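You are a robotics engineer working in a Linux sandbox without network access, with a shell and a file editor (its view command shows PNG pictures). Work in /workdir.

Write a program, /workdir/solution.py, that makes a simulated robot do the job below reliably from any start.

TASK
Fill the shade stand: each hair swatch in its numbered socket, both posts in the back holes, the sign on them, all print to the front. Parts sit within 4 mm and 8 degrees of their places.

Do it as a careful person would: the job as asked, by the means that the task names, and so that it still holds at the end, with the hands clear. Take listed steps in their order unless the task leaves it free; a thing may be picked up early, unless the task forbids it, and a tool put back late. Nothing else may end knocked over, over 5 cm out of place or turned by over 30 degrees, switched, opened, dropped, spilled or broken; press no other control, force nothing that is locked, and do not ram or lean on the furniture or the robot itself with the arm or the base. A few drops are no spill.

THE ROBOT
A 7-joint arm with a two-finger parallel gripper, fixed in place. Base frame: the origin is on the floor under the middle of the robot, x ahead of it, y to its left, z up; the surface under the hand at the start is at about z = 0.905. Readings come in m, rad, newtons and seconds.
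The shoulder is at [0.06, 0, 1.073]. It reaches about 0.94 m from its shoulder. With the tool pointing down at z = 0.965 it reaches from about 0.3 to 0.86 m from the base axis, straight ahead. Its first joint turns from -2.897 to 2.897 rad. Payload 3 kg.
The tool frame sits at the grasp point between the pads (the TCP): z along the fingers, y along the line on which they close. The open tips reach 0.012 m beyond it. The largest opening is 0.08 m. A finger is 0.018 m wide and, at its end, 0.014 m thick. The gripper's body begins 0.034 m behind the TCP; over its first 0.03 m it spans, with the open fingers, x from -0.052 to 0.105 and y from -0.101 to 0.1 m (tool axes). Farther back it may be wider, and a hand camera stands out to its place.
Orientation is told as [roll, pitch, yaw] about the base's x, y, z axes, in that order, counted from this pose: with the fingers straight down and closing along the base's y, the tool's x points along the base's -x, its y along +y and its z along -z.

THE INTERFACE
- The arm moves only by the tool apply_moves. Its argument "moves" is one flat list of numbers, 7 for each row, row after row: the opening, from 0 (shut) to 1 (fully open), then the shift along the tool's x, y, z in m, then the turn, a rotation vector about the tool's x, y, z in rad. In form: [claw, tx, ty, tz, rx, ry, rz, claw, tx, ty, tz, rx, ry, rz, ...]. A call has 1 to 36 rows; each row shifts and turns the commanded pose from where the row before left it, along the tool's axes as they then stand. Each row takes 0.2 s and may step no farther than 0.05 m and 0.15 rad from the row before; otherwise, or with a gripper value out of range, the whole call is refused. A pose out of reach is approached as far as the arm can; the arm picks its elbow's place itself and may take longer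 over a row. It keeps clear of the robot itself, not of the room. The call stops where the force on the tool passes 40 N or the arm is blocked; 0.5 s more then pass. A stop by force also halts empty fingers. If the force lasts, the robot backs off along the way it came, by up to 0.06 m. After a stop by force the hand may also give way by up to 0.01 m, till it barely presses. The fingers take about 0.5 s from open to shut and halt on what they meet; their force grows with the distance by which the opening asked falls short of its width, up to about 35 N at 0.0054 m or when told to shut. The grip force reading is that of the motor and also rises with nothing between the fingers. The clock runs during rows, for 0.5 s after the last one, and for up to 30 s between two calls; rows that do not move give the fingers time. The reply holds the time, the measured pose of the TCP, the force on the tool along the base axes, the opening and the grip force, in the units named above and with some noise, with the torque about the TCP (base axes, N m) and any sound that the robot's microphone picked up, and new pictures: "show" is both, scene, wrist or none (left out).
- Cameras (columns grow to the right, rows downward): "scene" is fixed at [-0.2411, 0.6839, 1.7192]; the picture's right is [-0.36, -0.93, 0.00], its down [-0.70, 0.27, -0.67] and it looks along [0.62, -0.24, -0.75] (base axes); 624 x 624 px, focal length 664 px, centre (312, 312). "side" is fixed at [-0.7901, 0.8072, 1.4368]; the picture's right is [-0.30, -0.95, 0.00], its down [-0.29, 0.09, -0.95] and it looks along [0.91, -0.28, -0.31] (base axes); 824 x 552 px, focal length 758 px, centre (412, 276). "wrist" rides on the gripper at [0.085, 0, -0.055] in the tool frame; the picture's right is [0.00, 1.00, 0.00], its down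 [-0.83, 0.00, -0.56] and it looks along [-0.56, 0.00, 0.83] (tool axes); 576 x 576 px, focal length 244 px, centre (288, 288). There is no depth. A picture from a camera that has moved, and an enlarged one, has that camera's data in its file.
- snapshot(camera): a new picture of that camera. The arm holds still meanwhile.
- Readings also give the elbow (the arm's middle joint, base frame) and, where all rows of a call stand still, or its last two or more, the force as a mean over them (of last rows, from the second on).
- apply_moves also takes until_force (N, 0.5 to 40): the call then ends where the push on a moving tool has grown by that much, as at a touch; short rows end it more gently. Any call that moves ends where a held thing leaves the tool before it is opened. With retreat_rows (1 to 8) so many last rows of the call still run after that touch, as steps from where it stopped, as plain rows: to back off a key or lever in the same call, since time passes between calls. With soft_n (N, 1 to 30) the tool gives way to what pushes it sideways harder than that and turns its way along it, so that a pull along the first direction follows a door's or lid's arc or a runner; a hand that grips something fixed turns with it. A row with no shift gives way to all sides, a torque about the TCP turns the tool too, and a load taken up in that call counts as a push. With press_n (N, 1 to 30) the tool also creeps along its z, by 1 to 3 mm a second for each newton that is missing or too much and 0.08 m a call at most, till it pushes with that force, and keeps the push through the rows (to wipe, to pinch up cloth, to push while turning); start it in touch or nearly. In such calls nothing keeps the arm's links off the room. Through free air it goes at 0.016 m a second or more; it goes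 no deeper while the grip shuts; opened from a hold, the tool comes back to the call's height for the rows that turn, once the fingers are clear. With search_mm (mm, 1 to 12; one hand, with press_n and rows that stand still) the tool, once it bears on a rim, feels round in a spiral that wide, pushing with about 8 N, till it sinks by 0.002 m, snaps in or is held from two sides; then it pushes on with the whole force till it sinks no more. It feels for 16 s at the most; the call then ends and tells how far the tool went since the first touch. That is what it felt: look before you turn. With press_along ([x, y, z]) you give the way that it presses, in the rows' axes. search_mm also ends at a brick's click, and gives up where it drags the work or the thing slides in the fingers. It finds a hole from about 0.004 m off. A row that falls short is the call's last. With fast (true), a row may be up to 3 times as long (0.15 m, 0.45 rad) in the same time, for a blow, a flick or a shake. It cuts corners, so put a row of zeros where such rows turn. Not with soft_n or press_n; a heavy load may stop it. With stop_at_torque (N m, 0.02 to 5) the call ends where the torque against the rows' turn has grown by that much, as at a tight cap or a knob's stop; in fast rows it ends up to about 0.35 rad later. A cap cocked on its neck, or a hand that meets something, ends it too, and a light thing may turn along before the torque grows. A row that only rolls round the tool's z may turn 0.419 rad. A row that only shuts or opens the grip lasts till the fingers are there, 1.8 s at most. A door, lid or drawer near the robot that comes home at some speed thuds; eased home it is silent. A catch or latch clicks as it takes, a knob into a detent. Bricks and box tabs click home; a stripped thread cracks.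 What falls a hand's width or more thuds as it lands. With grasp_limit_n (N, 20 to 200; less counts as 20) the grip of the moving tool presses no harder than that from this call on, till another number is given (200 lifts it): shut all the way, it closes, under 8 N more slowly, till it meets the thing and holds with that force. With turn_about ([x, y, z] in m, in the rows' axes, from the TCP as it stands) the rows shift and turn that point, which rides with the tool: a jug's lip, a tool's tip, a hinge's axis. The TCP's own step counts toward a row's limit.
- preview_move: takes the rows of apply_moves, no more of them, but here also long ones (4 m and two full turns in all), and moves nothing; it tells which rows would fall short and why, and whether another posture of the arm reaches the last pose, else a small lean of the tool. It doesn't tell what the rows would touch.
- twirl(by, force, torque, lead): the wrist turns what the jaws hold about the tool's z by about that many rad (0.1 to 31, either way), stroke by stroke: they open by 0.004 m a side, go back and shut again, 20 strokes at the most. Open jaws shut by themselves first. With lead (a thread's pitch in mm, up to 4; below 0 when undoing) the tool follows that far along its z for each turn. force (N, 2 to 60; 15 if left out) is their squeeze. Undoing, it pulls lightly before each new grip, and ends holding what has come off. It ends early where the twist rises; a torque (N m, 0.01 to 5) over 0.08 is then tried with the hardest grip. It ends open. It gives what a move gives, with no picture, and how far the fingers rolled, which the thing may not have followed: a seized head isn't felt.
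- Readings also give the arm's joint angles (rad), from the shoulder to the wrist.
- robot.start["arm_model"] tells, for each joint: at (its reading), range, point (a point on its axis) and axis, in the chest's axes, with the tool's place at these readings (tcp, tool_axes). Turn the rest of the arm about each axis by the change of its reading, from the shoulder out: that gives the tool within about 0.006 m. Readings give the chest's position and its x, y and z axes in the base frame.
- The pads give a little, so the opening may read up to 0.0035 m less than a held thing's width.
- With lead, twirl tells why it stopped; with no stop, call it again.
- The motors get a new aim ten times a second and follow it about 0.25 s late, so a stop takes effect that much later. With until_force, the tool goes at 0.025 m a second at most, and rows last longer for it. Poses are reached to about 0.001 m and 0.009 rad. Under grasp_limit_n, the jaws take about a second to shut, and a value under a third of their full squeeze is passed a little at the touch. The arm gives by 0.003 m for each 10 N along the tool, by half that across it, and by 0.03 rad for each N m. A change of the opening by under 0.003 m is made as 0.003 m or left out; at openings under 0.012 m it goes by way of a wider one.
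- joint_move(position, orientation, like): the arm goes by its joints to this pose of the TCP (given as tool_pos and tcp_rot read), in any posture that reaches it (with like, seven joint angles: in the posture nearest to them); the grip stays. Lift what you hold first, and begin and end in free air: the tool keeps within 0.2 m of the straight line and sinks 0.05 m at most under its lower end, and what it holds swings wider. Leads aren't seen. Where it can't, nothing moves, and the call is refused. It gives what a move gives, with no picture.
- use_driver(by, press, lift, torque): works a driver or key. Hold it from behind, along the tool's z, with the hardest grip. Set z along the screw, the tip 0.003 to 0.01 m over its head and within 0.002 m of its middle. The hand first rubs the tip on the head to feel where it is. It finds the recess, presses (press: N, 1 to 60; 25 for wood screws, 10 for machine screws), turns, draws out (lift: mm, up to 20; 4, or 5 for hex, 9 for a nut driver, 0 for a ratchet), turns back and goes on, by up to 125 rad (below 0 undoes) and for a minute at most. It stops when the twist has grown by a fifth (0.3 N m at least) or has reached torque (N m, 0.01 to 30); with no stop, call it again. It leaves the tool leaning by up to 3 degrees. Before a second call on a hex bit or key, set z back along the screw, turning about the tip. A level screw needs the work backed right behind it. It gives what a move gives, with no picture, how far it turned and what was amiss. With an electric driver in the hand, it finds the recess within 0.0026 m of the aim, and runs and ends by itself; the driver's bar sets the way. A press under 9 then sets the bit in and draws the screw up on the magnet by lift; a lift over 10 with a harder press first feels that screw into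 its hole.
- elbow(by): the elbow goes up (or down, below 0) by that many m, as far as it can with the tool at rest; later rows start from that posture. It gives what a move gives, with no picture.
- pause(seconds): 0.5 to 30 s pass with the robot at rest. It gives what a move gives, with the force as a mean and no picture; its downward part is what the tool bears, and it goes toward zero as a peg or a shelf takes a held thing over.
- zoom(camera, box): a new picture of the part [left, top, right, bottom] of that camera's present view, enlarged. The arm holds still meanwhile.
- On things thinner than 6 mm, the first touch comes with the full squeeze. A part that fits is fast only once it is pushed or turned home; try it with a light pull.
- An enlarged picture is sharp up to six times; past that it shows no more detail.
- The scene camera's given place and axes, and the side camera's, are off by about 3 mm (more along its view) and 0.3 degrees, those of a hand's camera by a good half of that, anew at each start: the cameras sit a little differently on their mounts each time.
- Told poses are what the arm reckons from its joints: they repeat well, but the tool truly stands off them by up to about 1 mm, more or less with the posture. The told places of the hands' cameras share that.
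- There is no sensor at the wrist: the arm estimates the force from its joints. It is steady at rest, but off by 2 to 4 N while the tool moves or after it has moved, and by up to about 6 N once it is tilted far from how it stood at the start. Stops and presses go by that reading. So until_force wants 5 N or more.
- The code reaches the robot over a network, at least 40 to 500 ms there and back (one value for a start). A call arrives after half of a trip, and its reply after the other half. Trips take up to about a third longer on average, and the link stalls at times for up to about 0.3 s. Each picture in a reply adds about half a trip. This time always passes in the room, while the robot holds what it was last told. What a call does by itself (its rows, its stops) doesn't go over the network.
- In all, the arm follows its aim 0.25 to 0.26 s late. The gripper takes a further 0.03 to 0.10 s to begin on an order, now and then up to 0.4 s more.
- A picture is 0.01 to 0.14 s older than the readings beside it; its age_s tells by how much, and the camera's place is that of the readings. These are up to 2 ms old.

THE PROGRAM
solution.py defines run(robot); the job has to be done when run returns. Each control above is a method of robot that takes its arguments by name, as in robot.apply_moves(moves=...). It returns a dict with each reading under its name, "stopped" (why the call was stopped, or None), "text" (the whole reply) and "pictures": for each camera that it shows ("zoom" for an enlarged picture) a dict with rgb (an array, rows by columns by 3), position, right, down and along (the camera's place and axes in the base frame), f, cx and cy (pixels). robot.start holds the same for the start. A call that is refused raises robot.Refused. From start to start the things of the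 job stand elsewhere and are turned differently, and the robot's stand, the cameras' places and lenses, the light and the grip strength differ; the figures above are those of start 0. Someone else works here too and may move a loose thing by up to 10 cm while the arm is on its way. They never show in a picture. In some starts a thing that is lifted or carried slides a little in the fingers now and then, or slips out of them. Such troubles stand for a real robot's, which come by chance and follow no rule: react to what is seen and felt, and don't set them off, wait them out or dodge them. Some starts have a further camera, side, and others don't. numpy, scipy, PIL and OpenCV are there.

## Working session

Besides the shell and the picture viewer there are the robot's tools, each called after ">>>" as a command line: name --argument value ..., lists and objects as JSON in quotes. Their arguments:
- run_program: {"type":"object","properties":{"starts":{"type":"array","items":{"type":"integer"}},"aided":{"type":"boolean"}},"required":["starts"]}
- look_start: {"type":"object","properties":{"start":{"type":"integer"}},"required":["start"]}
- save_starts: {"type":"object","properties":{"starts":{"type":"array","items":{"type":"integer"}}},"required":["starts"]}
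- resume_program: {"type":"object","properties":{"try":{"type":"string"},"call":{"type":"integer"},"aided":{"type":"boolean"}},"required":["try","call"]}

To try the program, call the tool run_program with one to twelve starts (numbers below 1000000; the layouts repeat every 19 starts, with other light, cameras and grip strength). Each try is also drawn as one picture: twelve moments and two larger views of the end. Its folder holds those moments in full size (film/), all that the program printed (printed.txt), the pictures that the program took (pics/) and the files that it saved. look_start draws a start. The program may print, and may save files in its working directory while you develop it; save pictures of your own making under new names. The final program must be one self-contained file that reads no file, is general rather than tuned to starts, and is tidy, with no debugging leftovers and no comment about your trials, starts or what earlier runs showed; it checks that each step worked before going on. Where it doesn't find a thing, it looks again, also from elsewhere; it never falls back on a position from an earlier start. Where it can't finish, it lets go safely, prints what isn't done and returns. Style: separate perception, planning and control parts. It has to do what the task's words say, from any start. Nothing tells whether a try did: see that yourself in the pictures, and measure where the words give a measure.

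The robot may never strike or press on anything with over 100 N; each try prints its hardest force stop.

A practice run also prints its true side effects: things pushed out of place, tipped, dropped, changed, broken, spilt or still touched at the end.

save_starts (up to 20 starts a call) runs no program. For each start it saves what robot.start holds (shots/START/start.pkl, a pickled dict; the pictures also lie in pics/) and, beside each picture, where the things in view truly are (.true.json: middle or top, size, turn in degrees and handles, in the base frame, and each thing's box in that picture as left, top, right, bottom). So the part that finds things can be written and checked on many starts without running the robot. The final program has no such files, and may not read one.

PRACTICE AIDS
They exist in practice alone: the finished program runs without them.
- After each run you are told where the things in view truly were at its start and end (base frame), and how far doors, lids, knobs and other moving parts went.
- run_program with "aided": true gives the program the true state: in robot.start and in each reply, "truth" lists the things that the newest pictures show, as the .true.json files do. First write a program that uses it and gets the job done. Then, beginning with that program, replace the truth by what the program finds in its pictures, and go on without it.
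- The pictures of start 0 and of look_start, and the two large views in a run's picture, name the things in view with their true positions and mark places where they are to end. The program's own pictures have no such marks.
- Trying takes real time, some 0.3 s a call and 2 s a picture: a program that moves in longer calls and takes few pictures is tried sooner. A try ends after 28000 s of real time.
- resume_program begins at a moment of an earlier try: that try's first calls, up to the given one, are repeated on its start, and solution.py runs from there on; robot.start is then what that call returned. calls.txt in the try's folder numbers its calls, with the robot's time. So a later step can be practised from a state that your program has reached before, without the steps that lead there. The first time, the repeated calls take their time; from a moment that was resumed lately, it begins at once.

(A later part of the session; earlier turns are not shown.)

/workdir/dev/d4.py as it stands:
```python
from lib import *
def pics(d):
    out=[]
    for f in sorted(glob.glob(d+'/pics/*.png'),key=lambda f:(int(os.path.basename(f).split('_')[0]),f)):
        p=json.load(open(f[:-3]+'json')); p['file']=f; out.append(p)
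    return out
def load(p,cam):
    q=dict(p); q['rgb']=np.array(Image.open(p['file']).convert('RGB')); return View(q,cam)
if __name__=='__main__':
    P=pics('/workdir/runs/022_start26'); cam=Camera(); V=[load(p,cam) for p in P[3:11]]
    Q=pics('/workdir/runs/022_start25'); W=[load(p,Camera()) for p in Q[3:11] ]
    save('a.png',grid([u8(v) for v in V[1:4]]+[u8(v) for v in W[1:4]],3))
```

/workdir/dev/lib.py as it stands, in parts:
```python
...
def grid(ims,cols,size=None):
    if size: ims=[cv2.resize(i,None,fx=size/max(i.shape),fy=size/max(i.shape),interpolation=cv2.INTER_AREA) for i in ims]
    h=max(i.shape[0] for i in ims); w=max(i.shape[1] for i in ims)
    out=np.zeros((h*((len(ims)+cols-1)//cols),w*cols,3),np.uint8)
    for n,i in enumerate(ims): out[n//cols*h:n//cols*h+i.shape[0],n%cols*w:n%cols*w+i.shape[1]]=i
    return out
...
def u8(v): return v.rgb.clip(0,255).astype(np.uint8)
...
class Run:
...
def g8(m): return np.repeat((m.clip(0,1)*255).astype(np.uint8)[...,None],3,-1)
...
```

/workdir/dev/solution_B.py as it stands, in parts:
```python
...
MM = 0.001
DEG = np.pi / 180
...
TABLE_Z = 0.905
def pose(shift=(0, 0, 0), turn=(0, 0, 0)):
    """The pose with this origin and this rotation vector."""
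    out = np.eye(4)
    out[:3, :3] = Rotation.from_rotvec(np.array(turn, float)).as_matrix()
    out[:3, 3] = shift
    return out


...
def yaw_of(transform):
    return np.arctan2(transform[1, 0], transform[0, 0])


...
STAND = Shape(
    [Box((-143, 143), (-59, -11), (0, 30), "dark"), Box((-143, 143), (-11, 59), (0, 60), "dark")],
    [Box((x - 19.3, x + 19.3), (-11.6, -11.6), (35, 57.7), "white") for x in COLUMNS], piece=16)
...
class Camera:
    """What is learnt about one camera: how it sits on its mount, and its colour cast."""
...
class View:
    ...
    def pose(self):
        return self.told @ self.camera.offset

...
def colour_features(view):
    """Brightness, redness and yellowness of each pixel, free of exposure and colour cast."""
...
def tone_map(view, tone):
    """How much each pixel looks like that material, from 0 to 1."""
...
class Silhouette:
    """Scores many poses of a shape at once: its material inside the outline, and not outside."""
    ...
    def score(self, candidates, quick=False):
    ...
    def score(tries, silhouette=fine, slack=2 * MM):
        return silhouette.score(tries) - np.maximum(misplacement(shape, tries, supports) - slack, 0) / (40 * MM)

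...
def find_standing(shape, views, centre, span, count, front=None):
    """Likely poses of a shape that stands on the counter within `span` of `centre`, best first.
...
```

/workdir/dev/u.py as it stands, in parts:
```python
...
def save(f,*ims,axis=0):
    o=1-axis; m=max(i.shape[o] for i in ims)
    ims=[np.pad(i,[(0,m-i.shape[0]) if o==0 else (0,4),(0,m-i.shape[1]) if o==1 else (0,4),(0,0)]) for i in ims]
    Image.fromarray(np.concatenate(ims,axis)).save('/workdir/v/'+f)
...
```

View /workdir/runs/023_start33/pics/000_scene.png

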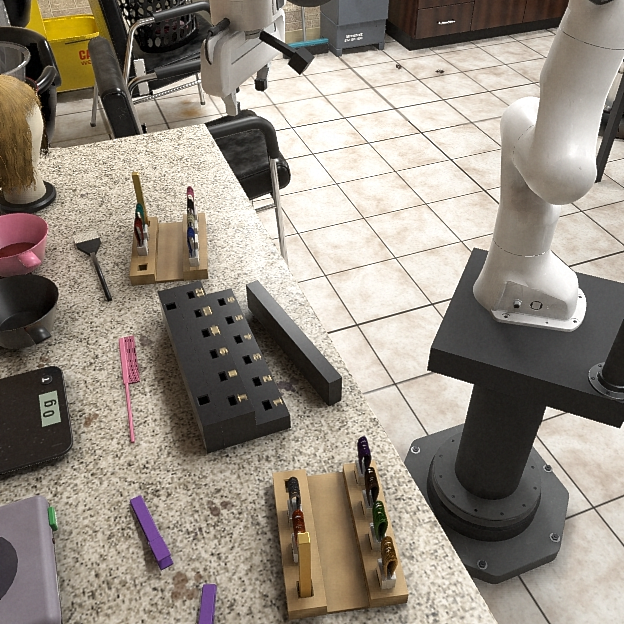

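```bash
cd /workdir; cat src/m_arm.py src/o_mover.py src/p_job.py
```

```text
# ======================================================================================
# Control
# ======================================================================================

CRUISE, CARRY, CREEP = 40 * MM, 20 * MM, 4 * MM  # path per row


class Setback(Exception):
    """A step did not work."""


class Impasse(Exception):
    """There is no use in going on."""


class Arm:
    """Moves the tool to poses in the base frame and keeps the latest readings."""

    def __init__(self, robot):
        self.robot, self.reading = robot, robot.start
        self.opening, self.rest = min(self.width, FULL_OPENING), self.tool

    @property
    def tool(self):
        turn = Rotation.from_euler("xyz", self.reading["tcp_rot"]).as_rotvec()
        return pose(self.reading["tool_pos"], turn) @ TOOL_DOWN

    @property
    def width(self):
        return self.reading["width"]

    @property
    def twist(self):
        """How far the upper arm is turned about itself."""
        return abs(self.reading["joint angles"][2])

    def call(self, control, **arguments):
        try:
            return getattr(self.robot, control)(**arguments)
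        except self.robot.Refused as refusal:
            raise Setback(f"the robot refused {control} ({refusal})") from refusal

    def rows(self, path):
        steps = [inverse(start) @ end for start, end in itertools.pairwise(path)]
        return np.ravel([[self.opening / FULL_OPENING, *step[:3, 3], *turn_of(step)] for step in steps]).tolist()

    def send(self, path, **guard):
        self.reading = self.call("apply_moves", moves=self.rows(path), **guard)
        return self.reading["stopped"]

    def can_follow(self, waypoints):
        path = subdivide([self.tool] + list(waypoints), 0.25, 0.8)
        return len(path) < 2 or "would fall short" not in self.call("preview_move", moves=self.rows(path))

    def follow(self, waypoints, step=CRUISE, within=2.5 * MM, **guard):
        """Goes through the waypoints; tells whether it got to the last one without being stopped."""
        path = subdivide([self.tool] + list(waypoints), step, 0.04 + 2.4 * step)
        for first in range(0, len(path) - 1, 36):
            part = path[first:first + 37]
            if self.send(part, **guard) or not near(self.tool, part[-1], 15 * MM, 0.1):
                return False
        for _ in range(2):
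            if not near(self.tool, path[-1], within, 12 * within) and self.send([self.tool, path[-1]], **guard):
                return False
        return near(self.tool, path[-1], 4 * MM, 0.05)

    def set_opening(self, opening):
        self.opening = opening
        self.send([self.tool] * 2)

    def press_down(self, force, shift=(0, 0, 0), **search):
        """Presses straight down, through a shift if any, and takes the push off; returns the tool's lowest height."""
        path = [moved(self.tool, np.multiply(share, shift)) for share in np.linspace(0, 1, 37 if any(shift) else 11)]
        self.send(path, press_n=force, press_along=(-Z @ self.tool[:3, :3]).tolist(), **search)
        height, push = self.tool[2, 3], self.reading["contact_force"][2]
        if push > 5:
            self.send([self.tool, raised(self.tool, (push - 3) * 0.4 * MM)])
        return min(height, self.tool[2, 3])

    def raise_elbow(self):
        """Brings the elbow back up if it has swung a little to one side."""
        if 0.6 < self.twist < 1.2:
            with contextlib.suppress(Setback):
                self.reading = self.call("elbow", by=0.2)

    def take_first_posture(self):
        """From high in free air, goes by the joints to the pose and the posture of the start."""
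        start = self.robot.start
        self.reading = self.call("joint_move", position=list(start["tool_pos"]), orientation=list(start["tcp_rot"]),
                                 like=list(start["joint angles"]))


class Eyes:
    """Takes pictures and turns them into views."""

    def __init__(self, arm):
        self.arm, pictures = arm, arm.reading["pictures"]
        self.cameras = {name: Camera() for name in pictures}
        self.first = {name: View(picture, self.cameras[name]) for name, picture in pictures.items()}
        self.mount = inverse(arm.tool) @ self.first["wrist"].told
        for view in self.first.values():
            colour_features(view)

    def look(self, at=None, margin=15, name="wrist"):
        """A new view; with points `at`, one that is enlarged to just show them."""
        whole = self.first[name]
        if at is None:
            picture = self.arm.call("snapshot", camera=name)["pictures"][name]
        else:
            if name == "wrist":
                whole = whole.from_elsewhere(self.arm.tool @ self.mount)
            picture = self.arm.call("zoom", camera=name, box=zoom_box(whole, at, margin))["pictures"]["zoom"]
        view = View(picture, self.cameras[name])
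        tool = view.told @ inverse(self.mount) if name == "wrist" else self.arm.tool
        view.hand = (hand_shape(self.arm.width), tool)
        return view


def zoom_box(view, points, margin):
    pixels = np.clip(view.project(points), 0, view.size)
    low, high = pixels.min(0) - margin, pixels.max(0) + margin
    size = view.size * np.clip(((high - low) / view.size).max(), 1 / 6, 1)
    corner = np.clip((low + high - size) / 2, 0, view.size - size)
    return [int(round(value)) for value in (*corner, *(corner + size))]


class Mover:
    """Takes one part and sets it down elsewhere."""

    def __init__(self, arm, eyes, scene, scout):
        self.arm, self.eyes, self.scene, self.scout = arm, eyes, scene, scout

    def bring(self, part, goals):
        """Brings the part to one of the goals; whatever goes wrong, the hand ends empty."""
        if not self.scout.confirm(part):
            raise Setback("it is not where it was")
        transfer, had_fallen = self.approach(part, goals), not part.is_upright
        self.scout.glance_at(part)
        try:
            grip = self.take(part, transfer)
            try:
                self.put(part, grip, transfer.goal)
            except Setback:
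                self.put_aside(part, grip)
                raise
        except Setback:
            part.failed_takes.append(transfer.take)
            raise
        if part.is_upright:
            self.scout.glance_at(part)
            if had_fallen and part.kind is SWATCH:
                self.scout.read_front(part)

    def drag(self, part, touch, shift):
        """Draws a lying part along the counter under the tips of the shut fingers."""
        arm, before = self.arm, apply(part.pose, part.shape.centre)
        if not self.scout.confirm(part):
            raise Setback("it is not where it was")
        touch = moved(touch, apply(part.pose, part.shape.centre) - before)
        arm.set_opening(0)
        if not self.scout.go(raised(touch, 40 * MM), 8 * MM, further=[touch, moved(touch, shift)]):
            raise Setback("the arm cannot get at it")
        arm.follow([raised(touch, -5 * MM)], CREEP, until_force=6)
        on_it = near(arm.tool, touch, 7 * MM, 0.05)
        if on_it:
            arm.press_down(7, shift)
            part.pose = part.last_seen = dragged_pose(Drag(part, touch, (arm.tool - touch)[:3, 3] * (1, 1, 0)))
        arm.follow([raised(arm.tool, 40 * MM)], CARRY / 2)
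        if not on_it or not self.scout.confirm(part):
            raise Setback("it did not follow the fingers")

    def approach(self, part, goals):
        """Takes the open hand over the part; returns the first transfer that the arm can follow."""
        for transfer in itertools.islice(transfers(self.scene, part, goals), 10):
            self.arm.opening = transfer.opening
            if self.scout.go(approach_of(transfer.take), 8 * MM, further=[transfer.take] + transfer.way):
                return transfer
            part.failed_takes.append(transfer.take)
        raise Setback("the arm cannot get at it")

    def take(self, part, transfer):
        """Grips the part; returns the grip as it came about."""
        arm, planned = self.arm, transfer.grip
        reached = (arm.follow([transfer.take], 5 * MM, within=0.8 * MM, until_force=9)
                   or near(arm.tool, transfer.take, 2.5 * MM, 0.03))
        if reached:
            arm.set_opening(0)
        if not reached or not self.holds(planned):
            self.back_off(transfer.opening)
            raise Setback("the fingers did not close on it" if reached else "the fingers met something")
        held = inverse(arm.tool) @ transfer.take @ planned.held
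        doubt = 1 if part.is_upright else 3
        part.pose = None
        return Grip(moved(held, (planned.held - held)[1, 3] * Y), planned.width, doubt)

    def holds(self, grip):
        return self.arm.opening == 0 and 0.75 * grip.width - MM < self.arm.width < grip.width + 3 * MM

    def back_off(self, opening):
        self.arm.set_opening(opening)
        self.arm.follow([approach_of(self.arm.tool)], CARRY / 2)

    def move(self, part, grip, waypoints, step, **guard):
        """Moves with the part in hand; tells whether nothing was in the way."""
        arrived = self.arm.follow(waypoints, step, **guard)
        part.last_seen = self.arm.tool @ grip.held
        if not self.holds(grip):
            raise Setback("it slipped out of the fingers")
        return arrived

    def put(self, part, grip, goal):
        """Lifts the held part, carries it over the goal, sets it down and lets go."""
        arm, scene = self.arm, self.scene
        way = carrying_route(part, grip, arm.tool, goal, scene.solid())
        if not way:
            raise Setback("there is no way to carry it")
        if not self.move(part, grip, way[:1], CARRY / 2):
            raise Setback("it could not be lifted")
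        arm.raise_elbow()
        if not self.move(part, grip, way[1:-1], CARRY):
            raise Setback("the hand was stopped while carrying it")
        shape, where = scene.fixture_under(part, goal.pose)
        if shape:
            self.scout.glance(shape, where, also=[(part.shape, part.last_seen)])
        if goal.depth:
            self.insert(part, grip, goal)
        else:
            self.move(part, grip, [way[-1]], CREEP, within=0.7 * MM, until_force=7)
        self.release(part, grip, goal.pose)

    def put_aside(self, part, grip):
        """Gets rid of a part that is still in the hand: into a holder, or else onto what is below."""
        arm, solid = self.arm, self.scene.solid()
        goals = (goal for goal in slot_goals(self.scene, part) if carrying_route(part, grip, arm.tool, goal, solid))
        for goal in itertools.islice(goals, 2) if self.holds(grip) else ():
            with contextlib.suppress(Setback):
                return self.put(part, grip, goal)
            if not self.holds(grip):
                break
        if arm.width > 5 * MM:
            arm.follow([raised(arm.tool, TABLE_Z - arm.tool[2, 3])], CREEP, until_force=6)
            part.last_seen = arm.tool @ grip.held
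        self.back_off(grip.width + 16 * MM)

    def release(self, part, grip, where):
        own, solid = Solid([(part.shape, self.arm.tool @ grip.held)]), self.scene.solid()
        self.back_off(best_openings(self.arm.tool[None], np.array([True]), grip.width, own, solid)[0][0])
        part.pose = part.last_seen = where

    def insert(self, part, grip, goal):
        """Lowers the part into or onto its seat till it bears on the bottom."""
        for _ in range(3):
            put = grip.tool_for(goal.pose)
            if self.move(part, grip, [raised(put, goal.depth + 10 * MM)], CREEP, until_force=10):
                put = self.aim(part, grip, goal)
                self.move(part, grip, [raised(put, goal.depth + 3 * MM)], CREEP / 2, within=0.7 * MM, until_force=10)
                self.move(part, grip, [raised(put, -3 * MM)], CREEP / 2, until_force=15)
                left = self.arm.press_down(14) - put[2, 3]
                if left > goal.depth / 2:
                    left = self.arm.press_down(14, search_mm=3) - put[2, 3]
                if self.holds(grip) and abs(left) < 2.5 * MM:
                    return
            self.feel_slide(part, grip, goal)
        raise Setback("it would not go in")

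    def aim(self, part, grip, goal):
        """The tool's pose for the goal, from a look at how the part sits in the fingers."""
        tool, loose = self.arm.tool, 0.6 * grip.doubt
        view = self.eyes.look(apply(tool @ grip.held, part.shape.corners), 25)
        match = fit(part.shape, tool @ grip.held, [view], (loose, 0.5, loose, 0.5, loose, 0.5),
                    (0.5 + grip.doubt, 0.5 + grip.doubt / 2, 1), self.scene.things(), about=tool)
        return goal.pose @ inverse(match.pose) @ tool if match.share > 0.6 else grip.tool_for(goal.pose)

    def feel_slide(self, part, grip, goal):
        """Sets the part on the rim beside its seat, to learn how far it has slid in the fingers."""
        arm = self.arm
        rim = raised(grip.tool_for(goal.pose @ pose(13 * MM * X)), goal.depth)
        height = rim[2, 3] + 30 * MM
        self.move(part, grip, [raised(tool, max(height - tool[2, 3], 0)) for tool in (arm.tool, rim)], CREEP)
        if not self.move(part, grip, [raised(rim, -8 * MM)], CREEP / 2, until_force=8):
            grip.held = inverse(rim) @ raised(rim @ grip.held, rim[2, 3] - arm.tool[2, 3])
        self.move(part, grip, [raised(arm.tool, 14 * MM)], CREEP)


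class Job:
    """Decides what to do next, till all parts are home or nothing more can be done."""

    TRIES = 10

    def __init__(self, robot):
        self.arm, self.scene = Arm(robot), Scene()
        eyes = Eyes(self.arm)
        self.scout = Scout(self.arm, eyes, self.scene)
        self.mover = Mover(self.arm, eyes, self.scene, self.scout)

    def run(self):
        try:
            self.scout.survey()
            self.complete(SWATCH)
            self.complete(SWATCH, POST)
            if sum(map(self.scene.is_home, self.scene.of_kind(POST))) == len(POST_HOLES):
                self.complete(SWATCH, POST, SIGN)
        except (Setback, Impasse) as reason:
            print(f"Stopped: {reason}.")
        with contextlib.suppress(Setback):
            self.withdraw()
        self.report()

    def complete(self, *kinds):
        """Brings all parts of these kinds home, as an inspection confirms."""
        for _ in range(4):
            while self.step(self.open_parts(kinds)):
                pass
            inspected = self.attempt("Inspection", self.scout.inspect)
            for part in self.scene.of_kind(*kinds):
                if part.pose is None and part.tries < self.TRIES:
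                    part.tries += self.TRIES // 2
                    self.search(part)
            if inspected and not self.open_parts(kinds):
                return

    def open_parts(self, kinds):
        return [part for part in self.scene.of_kind(*kinds)
                if part.pose is not None and part.tries < self.TRIES and not self.scene.is_home(part)]

    def step(self, parts):
        """Makes the next move; tells whether there was one."""
        move = next_move(self.scene, parts)
        if move:
            move.part.tries += 1
            if not self.attempt(move.part.name, self.mover.drag if isinstance(move, Drag) else self.mover.bring, *move):
                self.search(move.part)
        return bool(move)

    def search(self, part):
        self.attempt(f"Search for {part.name}", self.scout.relocate, part)

    @staticmethod
    def attempt(name, action, *arguments):
        """Does the action; tells whether it worked, and prints why if not."""
        try:
            action(*arguments)
        except Setback as setback:
            print(f"{name}: {setback}.")
            return False
        return True

    def withdraw(self):
        """Takes the hand clear of everything, back to where it began."""
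        arm = self.arm
        if self.scene.stand is None or not self.scout.go(arm.rest):
            arm.follow([raised(arm.tool, max(arm.rest[2, 3] - arm.tool[2, 3], 0))], CARRY)

    def report(self):
        scene = self.scene
        undone = [f"{part.name} is not in its place" for part in scene.parts
                  if part.seat is None or not scene.is_home(part)]
        undone += [f"{count - len(scene.of_kind(kind))} x {kind.name} not found"
                   for kind, count in ((SWATCH, len(SOCKETS)), (POST, len(POST_HOLES)), (SIGN, 1))
                   if len(scene.of_kind(kind)) < count]
        print("Not done: " + "; ".join(undone) + "." if undone else "The stand is filled.")


def run(robot):
    Job(robot).run()
```

```bash
cd /workdir/dev; ls ../shots | tr '\n' ' '; cat > h1.py <<'E'
from d4 import *
P=pics('/workdir/runs/023_start33')
cams={c:Camera() for c in('scene','wrist','side')}
def V(p):
    n=os.path.basename(p['file'])[4:-4]; return load(p,cams['wrist' if n=='zoom' else n])
first={os.path.basename(p['file'])[4:-4]:V(p) for p in P[:3]}
for v in first.values(): colour_features(v)
true=pose((0.409,0.551,0.905),(0,0,-45*DEG))
for views in ([first['scene'],first['wrist']],list(first.values()),[first['scene']],[V(p) for p in P[4:7]],[V(p) for p in P[7:10]]):
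    G=find_standing(STAND,views,TABLE_Z*Z,0.9,8)
    fine=Silhouette(STAND,views,20*MM,5*MM)
    print('true',fine.score(np.array([true,true@pose(turn=np.pi*Z)])))
    for g in G: print(g[:3,3],round(yaw_of(g)/DEG),fine.score(g[None]))
save('a.png',grid([u8(V(p)) for p in P]+[g8(tone_map(first[c],'dark')) for c in first],4,400))
E
python h1.py
```

```text
0 1 10 11 12 13 14 15 16 17 18 2 3 4 5 6 7 8 9 true [0.415 0.204]
[ 0.25  -0.898  0.905] 46 [0.573]
[-0.021  0.396  0.905] -177 [0.541]
[0.709 0.635 0.905] -42 [0.53]
[ 0.295 -0.857  0.905] 44 [0.521]
[ 0.334 -0.828  0.905] 40 [0.508]
[0.702 0.657 0.905] -52 [0.508]
[0.559 0.748 0.905] -51 [0.504]
[0.578 0.725 0.905] -52 [0.502]
true [0.612 0.183]
[0.407 0.56  0.905] -43 [0.7]
[0.371 0.591 0.905] -41 [0.645]
[0.434 0.536 0.905] -44 [0.62]
[0.343 0.611 0.905] -39 [0.543]
[0.414 0.563 0.905] -51 [0.536]
[ 0.25  -0.898  0.905] 46 [0.501]
[0.467 0.506 0.905] -44 [0.501]
[0.312 0.636 0.905] -38 [0.497]
true [0.333 0.251]
[0.626 0.019 0.905] 135 [0.699]
[0.621 0.01  0.905] 142 [0.683]
[0.63  0.008 0.905] -53 [0.669]
[ 0.25  -0.898  0.905] 46 [0.668]
[ 0.661 -0.017  0.905] 133 [0.664]
[0.589 0.71  0.905] -54 [0.654]
[-0.021  0.396  0.905] -177 [0.637]
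[0.6   0.057 0.905] 127 [0.62]
true [0.624 0.125]
[0.406 0.559 0.905] -43 [0.722]
[0.376 0.587 0.905] -43 [0.669]
[0.356 0.606 0.905] -44 [0.589]
[0.439 0.531 0.905] -45 [0.537]
[0.331 0.622 0.905] -38 [0.536]
[0.318 0.643 0.905] -44 [0.484]
[0.297 0.65  0.905] -38 [0.475]
[0.321 0.601 0.905] -127 [0.471]
true [0.658 0.169]
[0.409 0.554 0.905] -45 [0.72]
[0.388 0.574 0.905] -44 [0.652]
[0.372 0.591 0.905] -41 [0.634]
[0.435 0.535 0.905] -44 [0.617]
[0.349 0.606 0.905] -38 [0.566]
[0.318 0.632 0.905] -40 [0.506]
[0.471 0.5   0.905] -42 [0.497]
[0.681 0.62  0.905] 158 [0.477]
```

```bash
cd /workdir/dev; cat hook.py trace.py tl.py; ./build.sh dev/hook.py dev/trace.py; sed -n '1,/^def best_openings/p' ../src/h_plan.py | head -150
```

```text
# ---- development recorder ----
import pickle as _pk, time as _tm, sys as _sys
class _Rec:
    def __init__(s, robot):
        s._r = robot; s.start = robot.start; s.Refused = robot.Refused; s.log = []; s._add('start', {}, robot.start)
    def _add(s, name, kw, r):
        d = {k: v for k, v in r.items() if k != 'pictures'}
        d['pictures'] = {c: {k: v for k, v in p.items() if k != 'rgb'} for c, p in r.get('pictures', {}).items()}
        f = _sys._getframe(2); who = []
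        while f and f.f_code.co_name not in ('run', '<module>'):
            who.append(f.f_code.co_name); f = f.f_back
        d['who'] = who[::-1]; d['notes'] = list(_NOTES); _NOTES.clear()
        s.log.append((name, kw, d))
        if 'truth' in r: _TRUTH[:] = r['truth']
    def __getattr__(s, name):
        f = getattr(s._r, name)
        def g(**kw):
            if _BEFORE: kw = _BEFORE[0](s, name, kw) or kw
            r = f(**kw); s._add(name, kw, r); return r
        return g
_TRUTH = []; _NOTES = []; _BEFORE = []
def _wrap(name, show):
    old = globals()[name]
    def new(*a, **k):
        out = old(*a, **k); _NOTES.append((name, _sys._getframe(1).f_code.co_name, show(a, k, out))); return out
    globals()[name] = new
_wrap('fit', lambda a, k, o: (a[1].copy(), o[0].copy(), o[1], {id(SWATCH.shape):'swatch',id(POST.shape):'post',id(SIGN.shape):'sign',id(HOLDER):'holder',id(STAND):'stand'}.get(id(a[0])), o[2], o[3]))
_wrap('calibrate', lambda a, k, o: (a[0].offset.copy(), o[0].copy(), o[1], o[2]))
_wrap('match_numbers', lambda a, k, o: [(int(i), int(j), round(float(l), 2)) for i, j, l in o])
_run = run
def run(robot):
    rec = _Rec(robot); globals()['_REC'] = rec; t0 = _tm.process_time()
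    try:
        _run(rec)
    finally:
        rec.log.append(('end', {}, dict(notes=list(_NOTES), who=[], pictures={})))
        _pk.dump(rec.log, open('log.pkl', 'wb')); print('cpu', round(_tm.process_time() - t0, 1), 'calls', len(rec.log))


# ---- trace of recoveries ----
_colours = 'black brown red orange gold cream grey pink purple blue teal green'.split()
def _truth_of(scene, part):
    name = _colours[int(part.name.split()[1]) - 1] + ' hair swatch' if part.kind is SWATCH else 'gold sign post' if part.kind is POST else 'black shade sign'
    for l in _REC.log[::-1][:60]:
        ts = [t for t in l[2].get('truth', []) if t['name'] == name]
        known = [apply(p.pose, p.shape.centre) for p in scene.parts if p.pose is not None and p is not part]
        ts = [t for t in ts if min(np.linalg.norm(k - t['centre']) for k in known) > 0.006]
        if ts: return min(ts, key=lambda t: np.linalg.norm(np.array(t['centre'][:2]) - part.last_seen[:2, 3]))
def _where(scene, part):
    t = _truth_of(scene, part); s = 'lost' if part.pose is None else f"{(apply(inverse(scene.counter) @ part.pose, part.shape.centre) / MM).round()} tilt {np.arccos(part.pose[2, 2]) / DEG:.0f}"
    if t: s += f" true {(apply(inverse(scene.counter), np.array(t['centre'])) / MM).round()} {t['tilt']}"
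    return s
_reloc = Scout.relocate
def _new_reloc(self, part):
    a = len(_REC.log); _reloc(self, part); part._watch = True
    print('  ', a, len(_REC.log), 'found', part.name, _where(self.scene, part))
Scout.relocate = _new_reloc
_next = next_move
def next_move(scene, parts):
    t0 = _tm.process_time(); m = _next(scene, parts); dt = _tm.process_time() - t0
    _NOTES.append(('scene', 'next_move', dict(stand=scene.stand, counter=scene.counter, holders=list(scene.holders), parts=[(p.name, p.kind.name, p.pose, p.seat, p.tries) for p in scene.parts])))
    if m and (getattr(m.part, '_watch', 0) or m.part.makes_way_for):
        what = f"drag {((m.shift @ scene.counter[:3, :3]) / MM).round()}" if isinstance(m, Drag) else 'lay' if m.goals[0].depth == 0 else 'home' if near(m.goals[0].pose, scene.stand @ pose(m.part.seat), MM, 0.01) else 'slot'
        print('  ', len(_REC.log), m.part.name, what, f'{dt:.0f}s')
    if not m and parts: print('  ', len(_REC.log), 'no move for', [p.name for p in parts], f'{dt:.0f}s')
    return m
"""timeline of a run: tl.py RUN [from to]"""
from lib import *
def main():
    R=Run(sys.argv[1]); a,b=(int(x) for x in sys.argv[2:4]) if len(sys.argv)>2 else (0,10**6); st=R.stand if R.stand is not None else np.eye(4)
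    for i,(name,kw,r) in enumerate(R.log):
        if not a<=i<=b: continue
        for n in r['notes']:
            if n[0]=='fit' and n[1]=='attempt': pass
            elif n[0]=='fit':
                D=inverse(n[2][0])@n[2][1]; print('      fit',n[1],(D[:3,3]/MM).round(1),(turn_of(D)/DEG).round(1),round(n[2][2],2),'at',(apply(inverse(st),n[2][1][:3,3])/MM).round(1))
            elif n[0] not in('calibrate','scene'): print('     ',n)
        if name=='preview_move':
            if 'would fall short' in r: print(i,'preview',r['text'][:110])
            continue
        who='/'.join(w for w in r['who'] if w not in('send','follow','look','<genexpr>','<listcomp>','bring','complete','step','call','_new_put','_new_reloc','search'))
        if 'tool_pos' in r and name!='zoom':
            T=R.tool(i); ex={k:v for k,v in kw.items() if k not in('moves','press_along')}
            print(i,who,len(kw.get('moves',[]))//7,ex or '',(apply(inverse(st),T[:3,3])/MM).round(1),f"lean {lean_of(T)/DEG:.0f} w {r['width']*1000:.1f} F {np.linalg.norm(r['contact_force']):.0f}",(r['stopped'] or '')[:100])
        else: print(i,who,name)
if __name__=='__main__': main()
2103 solution.py
# ======================================================================================
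# Planning
# ======================================================================================

TOOL_DOWN = pose(turn=np.pi * Y)
SHOULDER = np.array([0.06, 0, 1.073])
ROLL_MIDDLE, ROLL_FREEDOM = -45 * DEG, 150 * DEG
STEEPEST_LEAN = 52 * DEG
FULL_OPENING = 0.08


def upright_tool(position, yaw, pitch=0.0):
    """The tool pointing down with its camera on the side opposite to the heading `yaw`."""
    return pose(position, yaw * Z) @ TOOL_DOWN @ pose(turn=pitch * Y)


def lean_of(tool):
    return np.arccos(np.clip(-tool[..., 2, 2], -1, 1))


def flange_of(tool):
    """The end of the arm as seen from the shoulder; like the next ones, it also takes a stack of poses."""
    return tool[..., :3, 3] - 0.207 * tool[..., :3, 2] - SHOULDER


def bearing_of(tool):
    flange = flange_of(tool)
    return np.arctan2(flange[..., 1], flange[..., 0])


def roll_of(tool):
    """About how far the last joint stands from the middle of its range."""
    turn = tool @ TOOL_DOWN
    heading = np.arctan2(turn[..., 1, 0] - turn[..., 0, 1], turn[..., 0, 0] + turn[..., 1, 1])
    return wrapped(bearing_of(tool) - heading - ROLL_MIDDLE)


def within_reach(tool, slack=0):
    """Whether the arm gets there with ease; with a slack of 1, whether it just gets there."""
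    axis, flange = tool[..., :3, 2], flange_of(tool)
    outward = unit(flange - axis * (flange * axis).sum(-1, keepdims=True))
    stretch = np.linalg.norm(flange - 0.088 * outward, axis=-1)
    return ((0.21 - 0.01 * slack < stretch) & (stretch < 0.7 + 0.008 * slack)
            & (lean_of(tool) < STEEPEST_LEAN + 10 * DEG * slack)
            & (abs(roll_of(tool)) < ROLL_FREEDOM + 10 * DEG * slack))


def between(start, end, share):
    turned = start @ pose(turn=share * turn_of(inverse(start) @ end))
    return moved(turned, share * (end - start)[:3, 3])


def subdivide(waypoints, shift, turn):
    """The path through the waypoints in steps no longer than these."""
    path = [waypoints[0]]
    for start, end in itertools.pairwise(waypoints):
        distance, angle = gap(start, end)
        count = int(np.ceil(max(distance / shift, angle / turn) - 1e-6))
        path += [between(start, end, (step + 1) / count) for step in range(count)]
    return path


def halfway(start, end):
    """The pose between the two for which the last joint takes the way that its range allows."""
    turn = bearing_of(end) - roll_of(end) - bearing_of(start) + roll_of(start)
    first, second = start.copy(), end.copy()
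    first[:3, :3] = pose(turn=turn / 2 * Z)[:3, :3] @ start[:3, :3]
    second[:3, :3] = pose(turn=-turn / 2 * Z)[:3, :3] @ end[:3, :3]
    return between(first, second, 0.5)


def hand_gap(opening, tools, solid):
    """The gap between the solid and the empty hand, for one pose of the tool or a stack of them."""
    return Solid([(hand_shape(opening), np.eye(4))]).clearance(solid, tools)


def drawn_in(tool, distance):
    return moved(tool, -distance * unit(flange_of(tool) * (1, 1, 0)))


def eased(tool):
    """The pose, drawn in toward the shoulder as far as the arm's reach demands."""
    options = (drawn_in(tool, distance) for distance in np.arange(0, 0.1, 0.01))
    return next((option for option in options if within_reach(option, 1)), tool)


def crossing(start, end):
    """Waypoints from one pose to the other that stay within the arm's reach; None if there are none."""
    ends = [start, halfway(start, end), end]
    for inward in (0, 0.04, 0.08, 0.14):
        way = [drawn_in(tool, inward) for tool in ends]
        way = [start, *way, end] if inward else way
        if within_reach(np.array(subdivide(way, 30 * MM, 0.1)), 1).all():
            return way
    return None


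def route(start, goal, opening, solid, margin, floor=0.0, cargo=()):
    """The lowest way up, across and down that keeps the margin; None if there is none in reach.

    `cargo` lists shapes that ride with the tool, with their poses in its frame.
    """
    load = Solid([(hand_shape(opening), np.eye(4)), *cargo])
    for height in max(min(start[2, 3], goal[2, 3]), floor) + np.arange(0, 0.3, 0.008):
        up, over = (raised(end, max(height - end[2, 3], 0)) for end in (start, goal))
        up = up if cargo else eased(up)
        if load.clearance(solid, np.array([up, over])).min() >= margin:
            across = crossing(up, over)
            if across is None:
                return None
            if load.clearance(solid, np.array(subdivide(across, 15 * MM, 0.1))).min() >= margin:
                ends = subdivide([start, up], 15 * MM, 0.1)[1:] + subdivide([over, goal], 15 * MM, 0.1)
                least = min(0.5 * MM, hand_gap(opening, start, solid))
                return across + [goal] if hand_gap(opening, np.array(ends), solid).min() >= least else None
    return None


def viewing_poses(eye, target, heading, mount, opening, solid):
    """Poses of the tool that show the target from near the eye, the most fitting first."""
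    inward = unit((SHOULDER - eye) * (1, 1, 0))
    options = itertools.product((0, 30, 60, 100, 150), (0, 30, 70), (0, -45, 45, -90, 90, -135, 135, 180),
                                (0, -12, 12, -24, 24, -36))
    for nearer, higher, turn, pitch in sorted(
            options, key=lambda o: o[0] / 15 + o[1] / 20 + abs(o[2]) / 40 + abs(o[3]) / 12):
        tool = upright_tool((0, 0, 0), heading + turn * DEG, pitch * DEG)
        tool = moved(tool, eye + (nearer * inward + higher * Z) * MM - apply(tool, mount[:3, 3]))
        right, down, ahead = apply(inverse(tool @ mount), target)
        in_sight = abs(right) < 0.7 * ahead and -0.9 * ahead < down < 0.12 * ahead
        if in_sight and within_reach(tool) and hand_gap(opening, tool, solid) > 25 * MM:
            yield tool


class Grip:
    """A way to hold a part: its pose in the tool frame, known to `doubt` mm, and its width between the fingers."""

    def __init__(self, held, width, doubt=1):
        self.held, self.width, self.doubt = held, width, doubt

    def tool_for(self, where):
        return where @ inverse(self.held)


# A pose to set a part down in, and how deep it sinks into its mate on the way there.
Goal = collections.namedtuple("Goal", "pose depth")
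# How a part is moved: the grip, the opening for taking it, the tool's way from there, and the goal.
Transfer = collections.namedtuple("Transfer", "grip opening take way goal")
# How a lying part is drawn aside: the tool's pose as it touches the part's top, and the shift.
Drag = collections.namedtuple("Drag", "part touch shift")
Move = collections.namedtuple("Move", "part goals")
HANDY = 5.5  # the highest cost of a transfer with a nearly upright hand and room to spare
```

>>> run_program --starts '[33]' --aided true

```text
start 33: the program ran to its end; ended at 40 s after 66 calls; force stops 0; side effects: none; picture: runs/024_start33/film.png
truly, at the start (base frame, m): black hair swatch middle [0.613, 0.289, 0.952], turned -58.0 degrees; brown hair swatch middle [0.122, 0.695, 0.952], turned -58.0 degrees; red hair swatch middle [0.666, 0.374, 0.952], turned -58.0 degrees; orange hair swatch middle [0.175, 0.78, 0.952], turned -58.0 degrees; gold hair swatch middle [0.075, 0.77, 0.952], turned -58.0 degrees; cream hair swatch middle [0.59, 0.326, 0.952], turned -58.0 degrees; grey hair swatch middle [0.198, 0.743, 0.952], turned -58.0 degrees; pink hair swatch middle [0.636, 0.252, 0.952], turned -58.0 degrees; purple hair swatch middle [0.145, 0.658, 0.952], turned -58.0 degrees; blue hair swatch middle [0.566, 0.364, 0.952], turned -58.0 degrees; teal hair swatch middle [0.689, 0.337, 0.952], turned -58.0 degrees; green hair swatch middle [0.098, 0.733, 0.952], turned -58.0 degrees; gold sign post middle [0.152, 0.817, 0.972], turned -58.0 degrees; gold sign post middle [0.713, 0.299, 0.972], turned -58.0 degrees; black shade sign middle [0.33, 0.473, 0.93], turned -35.0 degrees; wooden swatch holder middle [0.64, 0.332, 0.916], turned -58.0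 degrees
truly, at the end (base frame, m): black hair swatch middle [0.613, 0.289, 0.952], turned -58.0 degrees; brown hair swatch middle [0.122, 0.695, 0.952], turned -58.0 degrees; red hair swatch middle [0.666, 0.374, 0.952], turned -58.0 degrees; orange hair swatch middle [0.175, 0.78, 0.952], turned -58.0 degrees; gold hair swatch middle [0.075, 0.77, 0.952], turned -58.0 degrees; cream hair swatch middle [0.59, 0.326, 0.952], turned -58.0 degrees; grey hair swatch middle [0.198, 0.743, 0.952], turned -58.0 degrees; pink hair swatch middle [0.636, 0.252, 0.952], turned -58.0 degrees; purple hair swatch middle [0.145, 0.658, 0.952], turned -58.0 degrees; blue hair swatch middle [0.566, 0.364, 0.952], turned -58.0 degrees; teal hair swatch middle [0.689, 0.337, 0.952], turned -58.0 degrees; green hair swatch middle [0.098, 0.733, 0.952], turned -58.0 degrees; gold sign post middle [0.152, 0.817, 0.972], turned -58.0 degrees; gold sign post middle [0.713, 0.299, 0.972], turned -58.0 degrees; black shade sign middle [0.33, 0.473, 0.93], turned -35.0 degrees; black shade stand middle [0.409, 0.551, 0.935], turned -45.0 degrees
Stopped: the stand was not found.
Not done: 12 x swatch not found; 2 x post not found; 1 x sign not found.
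cpu 19.0 calls 68
```

```bash
cd /workdir/dev; cp solution_B.py ../solution.py; cat > h2.py <<'E'
from lib import *
R=Run('024_start33')
for i,(n,kw,r) in enumerate(R.log):
    if n=='preview_move':
        if i in(1,16,17,41): print(i,r['text'][:400])
    elif 'tool_pos' in r and n not in('zoom','snapshot'):
        print(i,n,r['who'][-3:],len(kw.get('moves',[]))//7,np.array(r['tool_pos']),np.array(r['tcp_rot']),np.array(r['joint angles']),r['stopped'])
print(R.log[5][2]['text'])
print(R.log[9][2]['text'])
E
python h2.py
```

```text
0 start [] 0 [0.498 0.255 1.2  ] [0.    0.    0.002] [ 0.508 -0.175  0.017  1.936  0.003  1.381  0.524] None
1 every row is in reach
2 apply_moves ['follow', 'send', 'call'] 36 [0.02  0.408 1.295] [ 0.002 -0.004 -1.909] [ 1.52  -0.429  0.11   1.93   0.045  1.642 -2.751] None
3 apply_moves ['follow', 'send', 'call'] 5 [-0.023  0.421  1.222] [ 0.002  0.004 -1.513] [ 1.815 -0.412 -0.04   2.11  -0.017  1.44  -2.99 ] None
5 apply_moves ['follow', 'send', 'call'] 15 [0.122 0.443 1.21 ] [-0.002  0.002 -0.608] [ 2.859 -0.878 -0.956  2.037 -0.682  1.679 -3.641] None
9 elbow ['unwind', 'raise_elbow', 'call'] 0 [0.122 0.443 1.211] [-0.002  0.002 -0.609] [ 2.857 -0.876 -0.955  2.035 -0.681  1.679 -3.641] None
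10 elbow ['unwind', 'raise_elbow', 'call'] 0 [0.122 0.443 1.211] [-0.002  0.002 -0.609] [ 2.857 -0.876 -0.955  2.035 -0.681  1.679 -3.641] None
11 apply_moves ['follow', 'send', 'call'] 16 [0.272 0.296 1.206] [-0.002  0.005 -0.559] [ 2.855 -1.611 -0.684  2.162 -1.002  2.293 -3.644] None
15 elbow ['unwind', 'raise_elbow', 'call'] 0 [0.272 0.296 1.206] [-0.003  0.004 -0.559] [ 2.857 -1.607 -0.684  2.162 -1.     2.295 -3.644] None
16 would fall short: row 1, 2 (row 1: joint 1, 7 at its end (1 is at the shoulder); short by 0.134 m and 0.681 rad; another posture of the arm reaches the last pose)
17 would fall short: row 1, 2 (row 1: joint 1, 7 at its end (1 is at the shoulder); short by 0.134 m and 0.681 rad; another posture of the arm reaches the last pose)
40 elbow ['unwind', 'raise_elbow', 'call'] 0 [0.272 0.296 1.206] [-0.003  0.004 -0.559] [ 2.857 -1.607 -0.684  2.162 -1.     2.295 -3.644] None
41 would fall short: row 1, 2 (row 1: joint 1, 7 at its end (1 is at the shoulder); short by 0.139 m and 0.681 rad; another posture of the arm reaches the last pose)
time: 16.6
tool_pos: [0.1223, 0.4427, 1.2096]
tcp_rot: [-0.002, 0.002, -0.608]
contact_force: [0.2, -1.6, 0.6]
torque: [0.04, -0.12, -0.03]
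width: 0.08
gripper_force: 0.0
joint angles: [2.859, -0.878, -0.956, 2.037, -0.682, 1.679, -3.641]
elbow: [0.2832, 0.005, 1.3112]
out of reach, approached as far as the arm can: row 7 (row 7: joint 1, 7 at its end (1 is at the shoulder); short by 0.007 m and 0.052 rad)
joints allow a turn about the tool's z of: [6.283, 0.0]
chest position: [0.0, 0.0001, 1.073]
chest axes: [[1.0, 0.0001, 0.0], [-0.0001, 1.0, 0.0], [0.0, 0.0, 1.0]]
time: 24.8
tool_pos: [0.1224, 0.4427, 1.2108]
tcp_rot: [-0.002, 0.002, -0.609]
contact_force: [0.3, -1.5, 0.2]
torque: [-0.02, -0.13, -0.05]
width: 0.08
gripper_force: 0.1
joint angles: [2.857, -0.876, -0.955, 2.035, -0.681, 1.679, -3.641]
elbow: [0.2831, 0.0049, 1.312]
out of reach, approached as far as the arm can: row 1
chest position: [-0.0001, -0.0, 1.073]
chest axes: [[1.0, 0.0, 0.0], [0.0, 1.0, 0.0], [0.0, 0.0, 1.0]]
```

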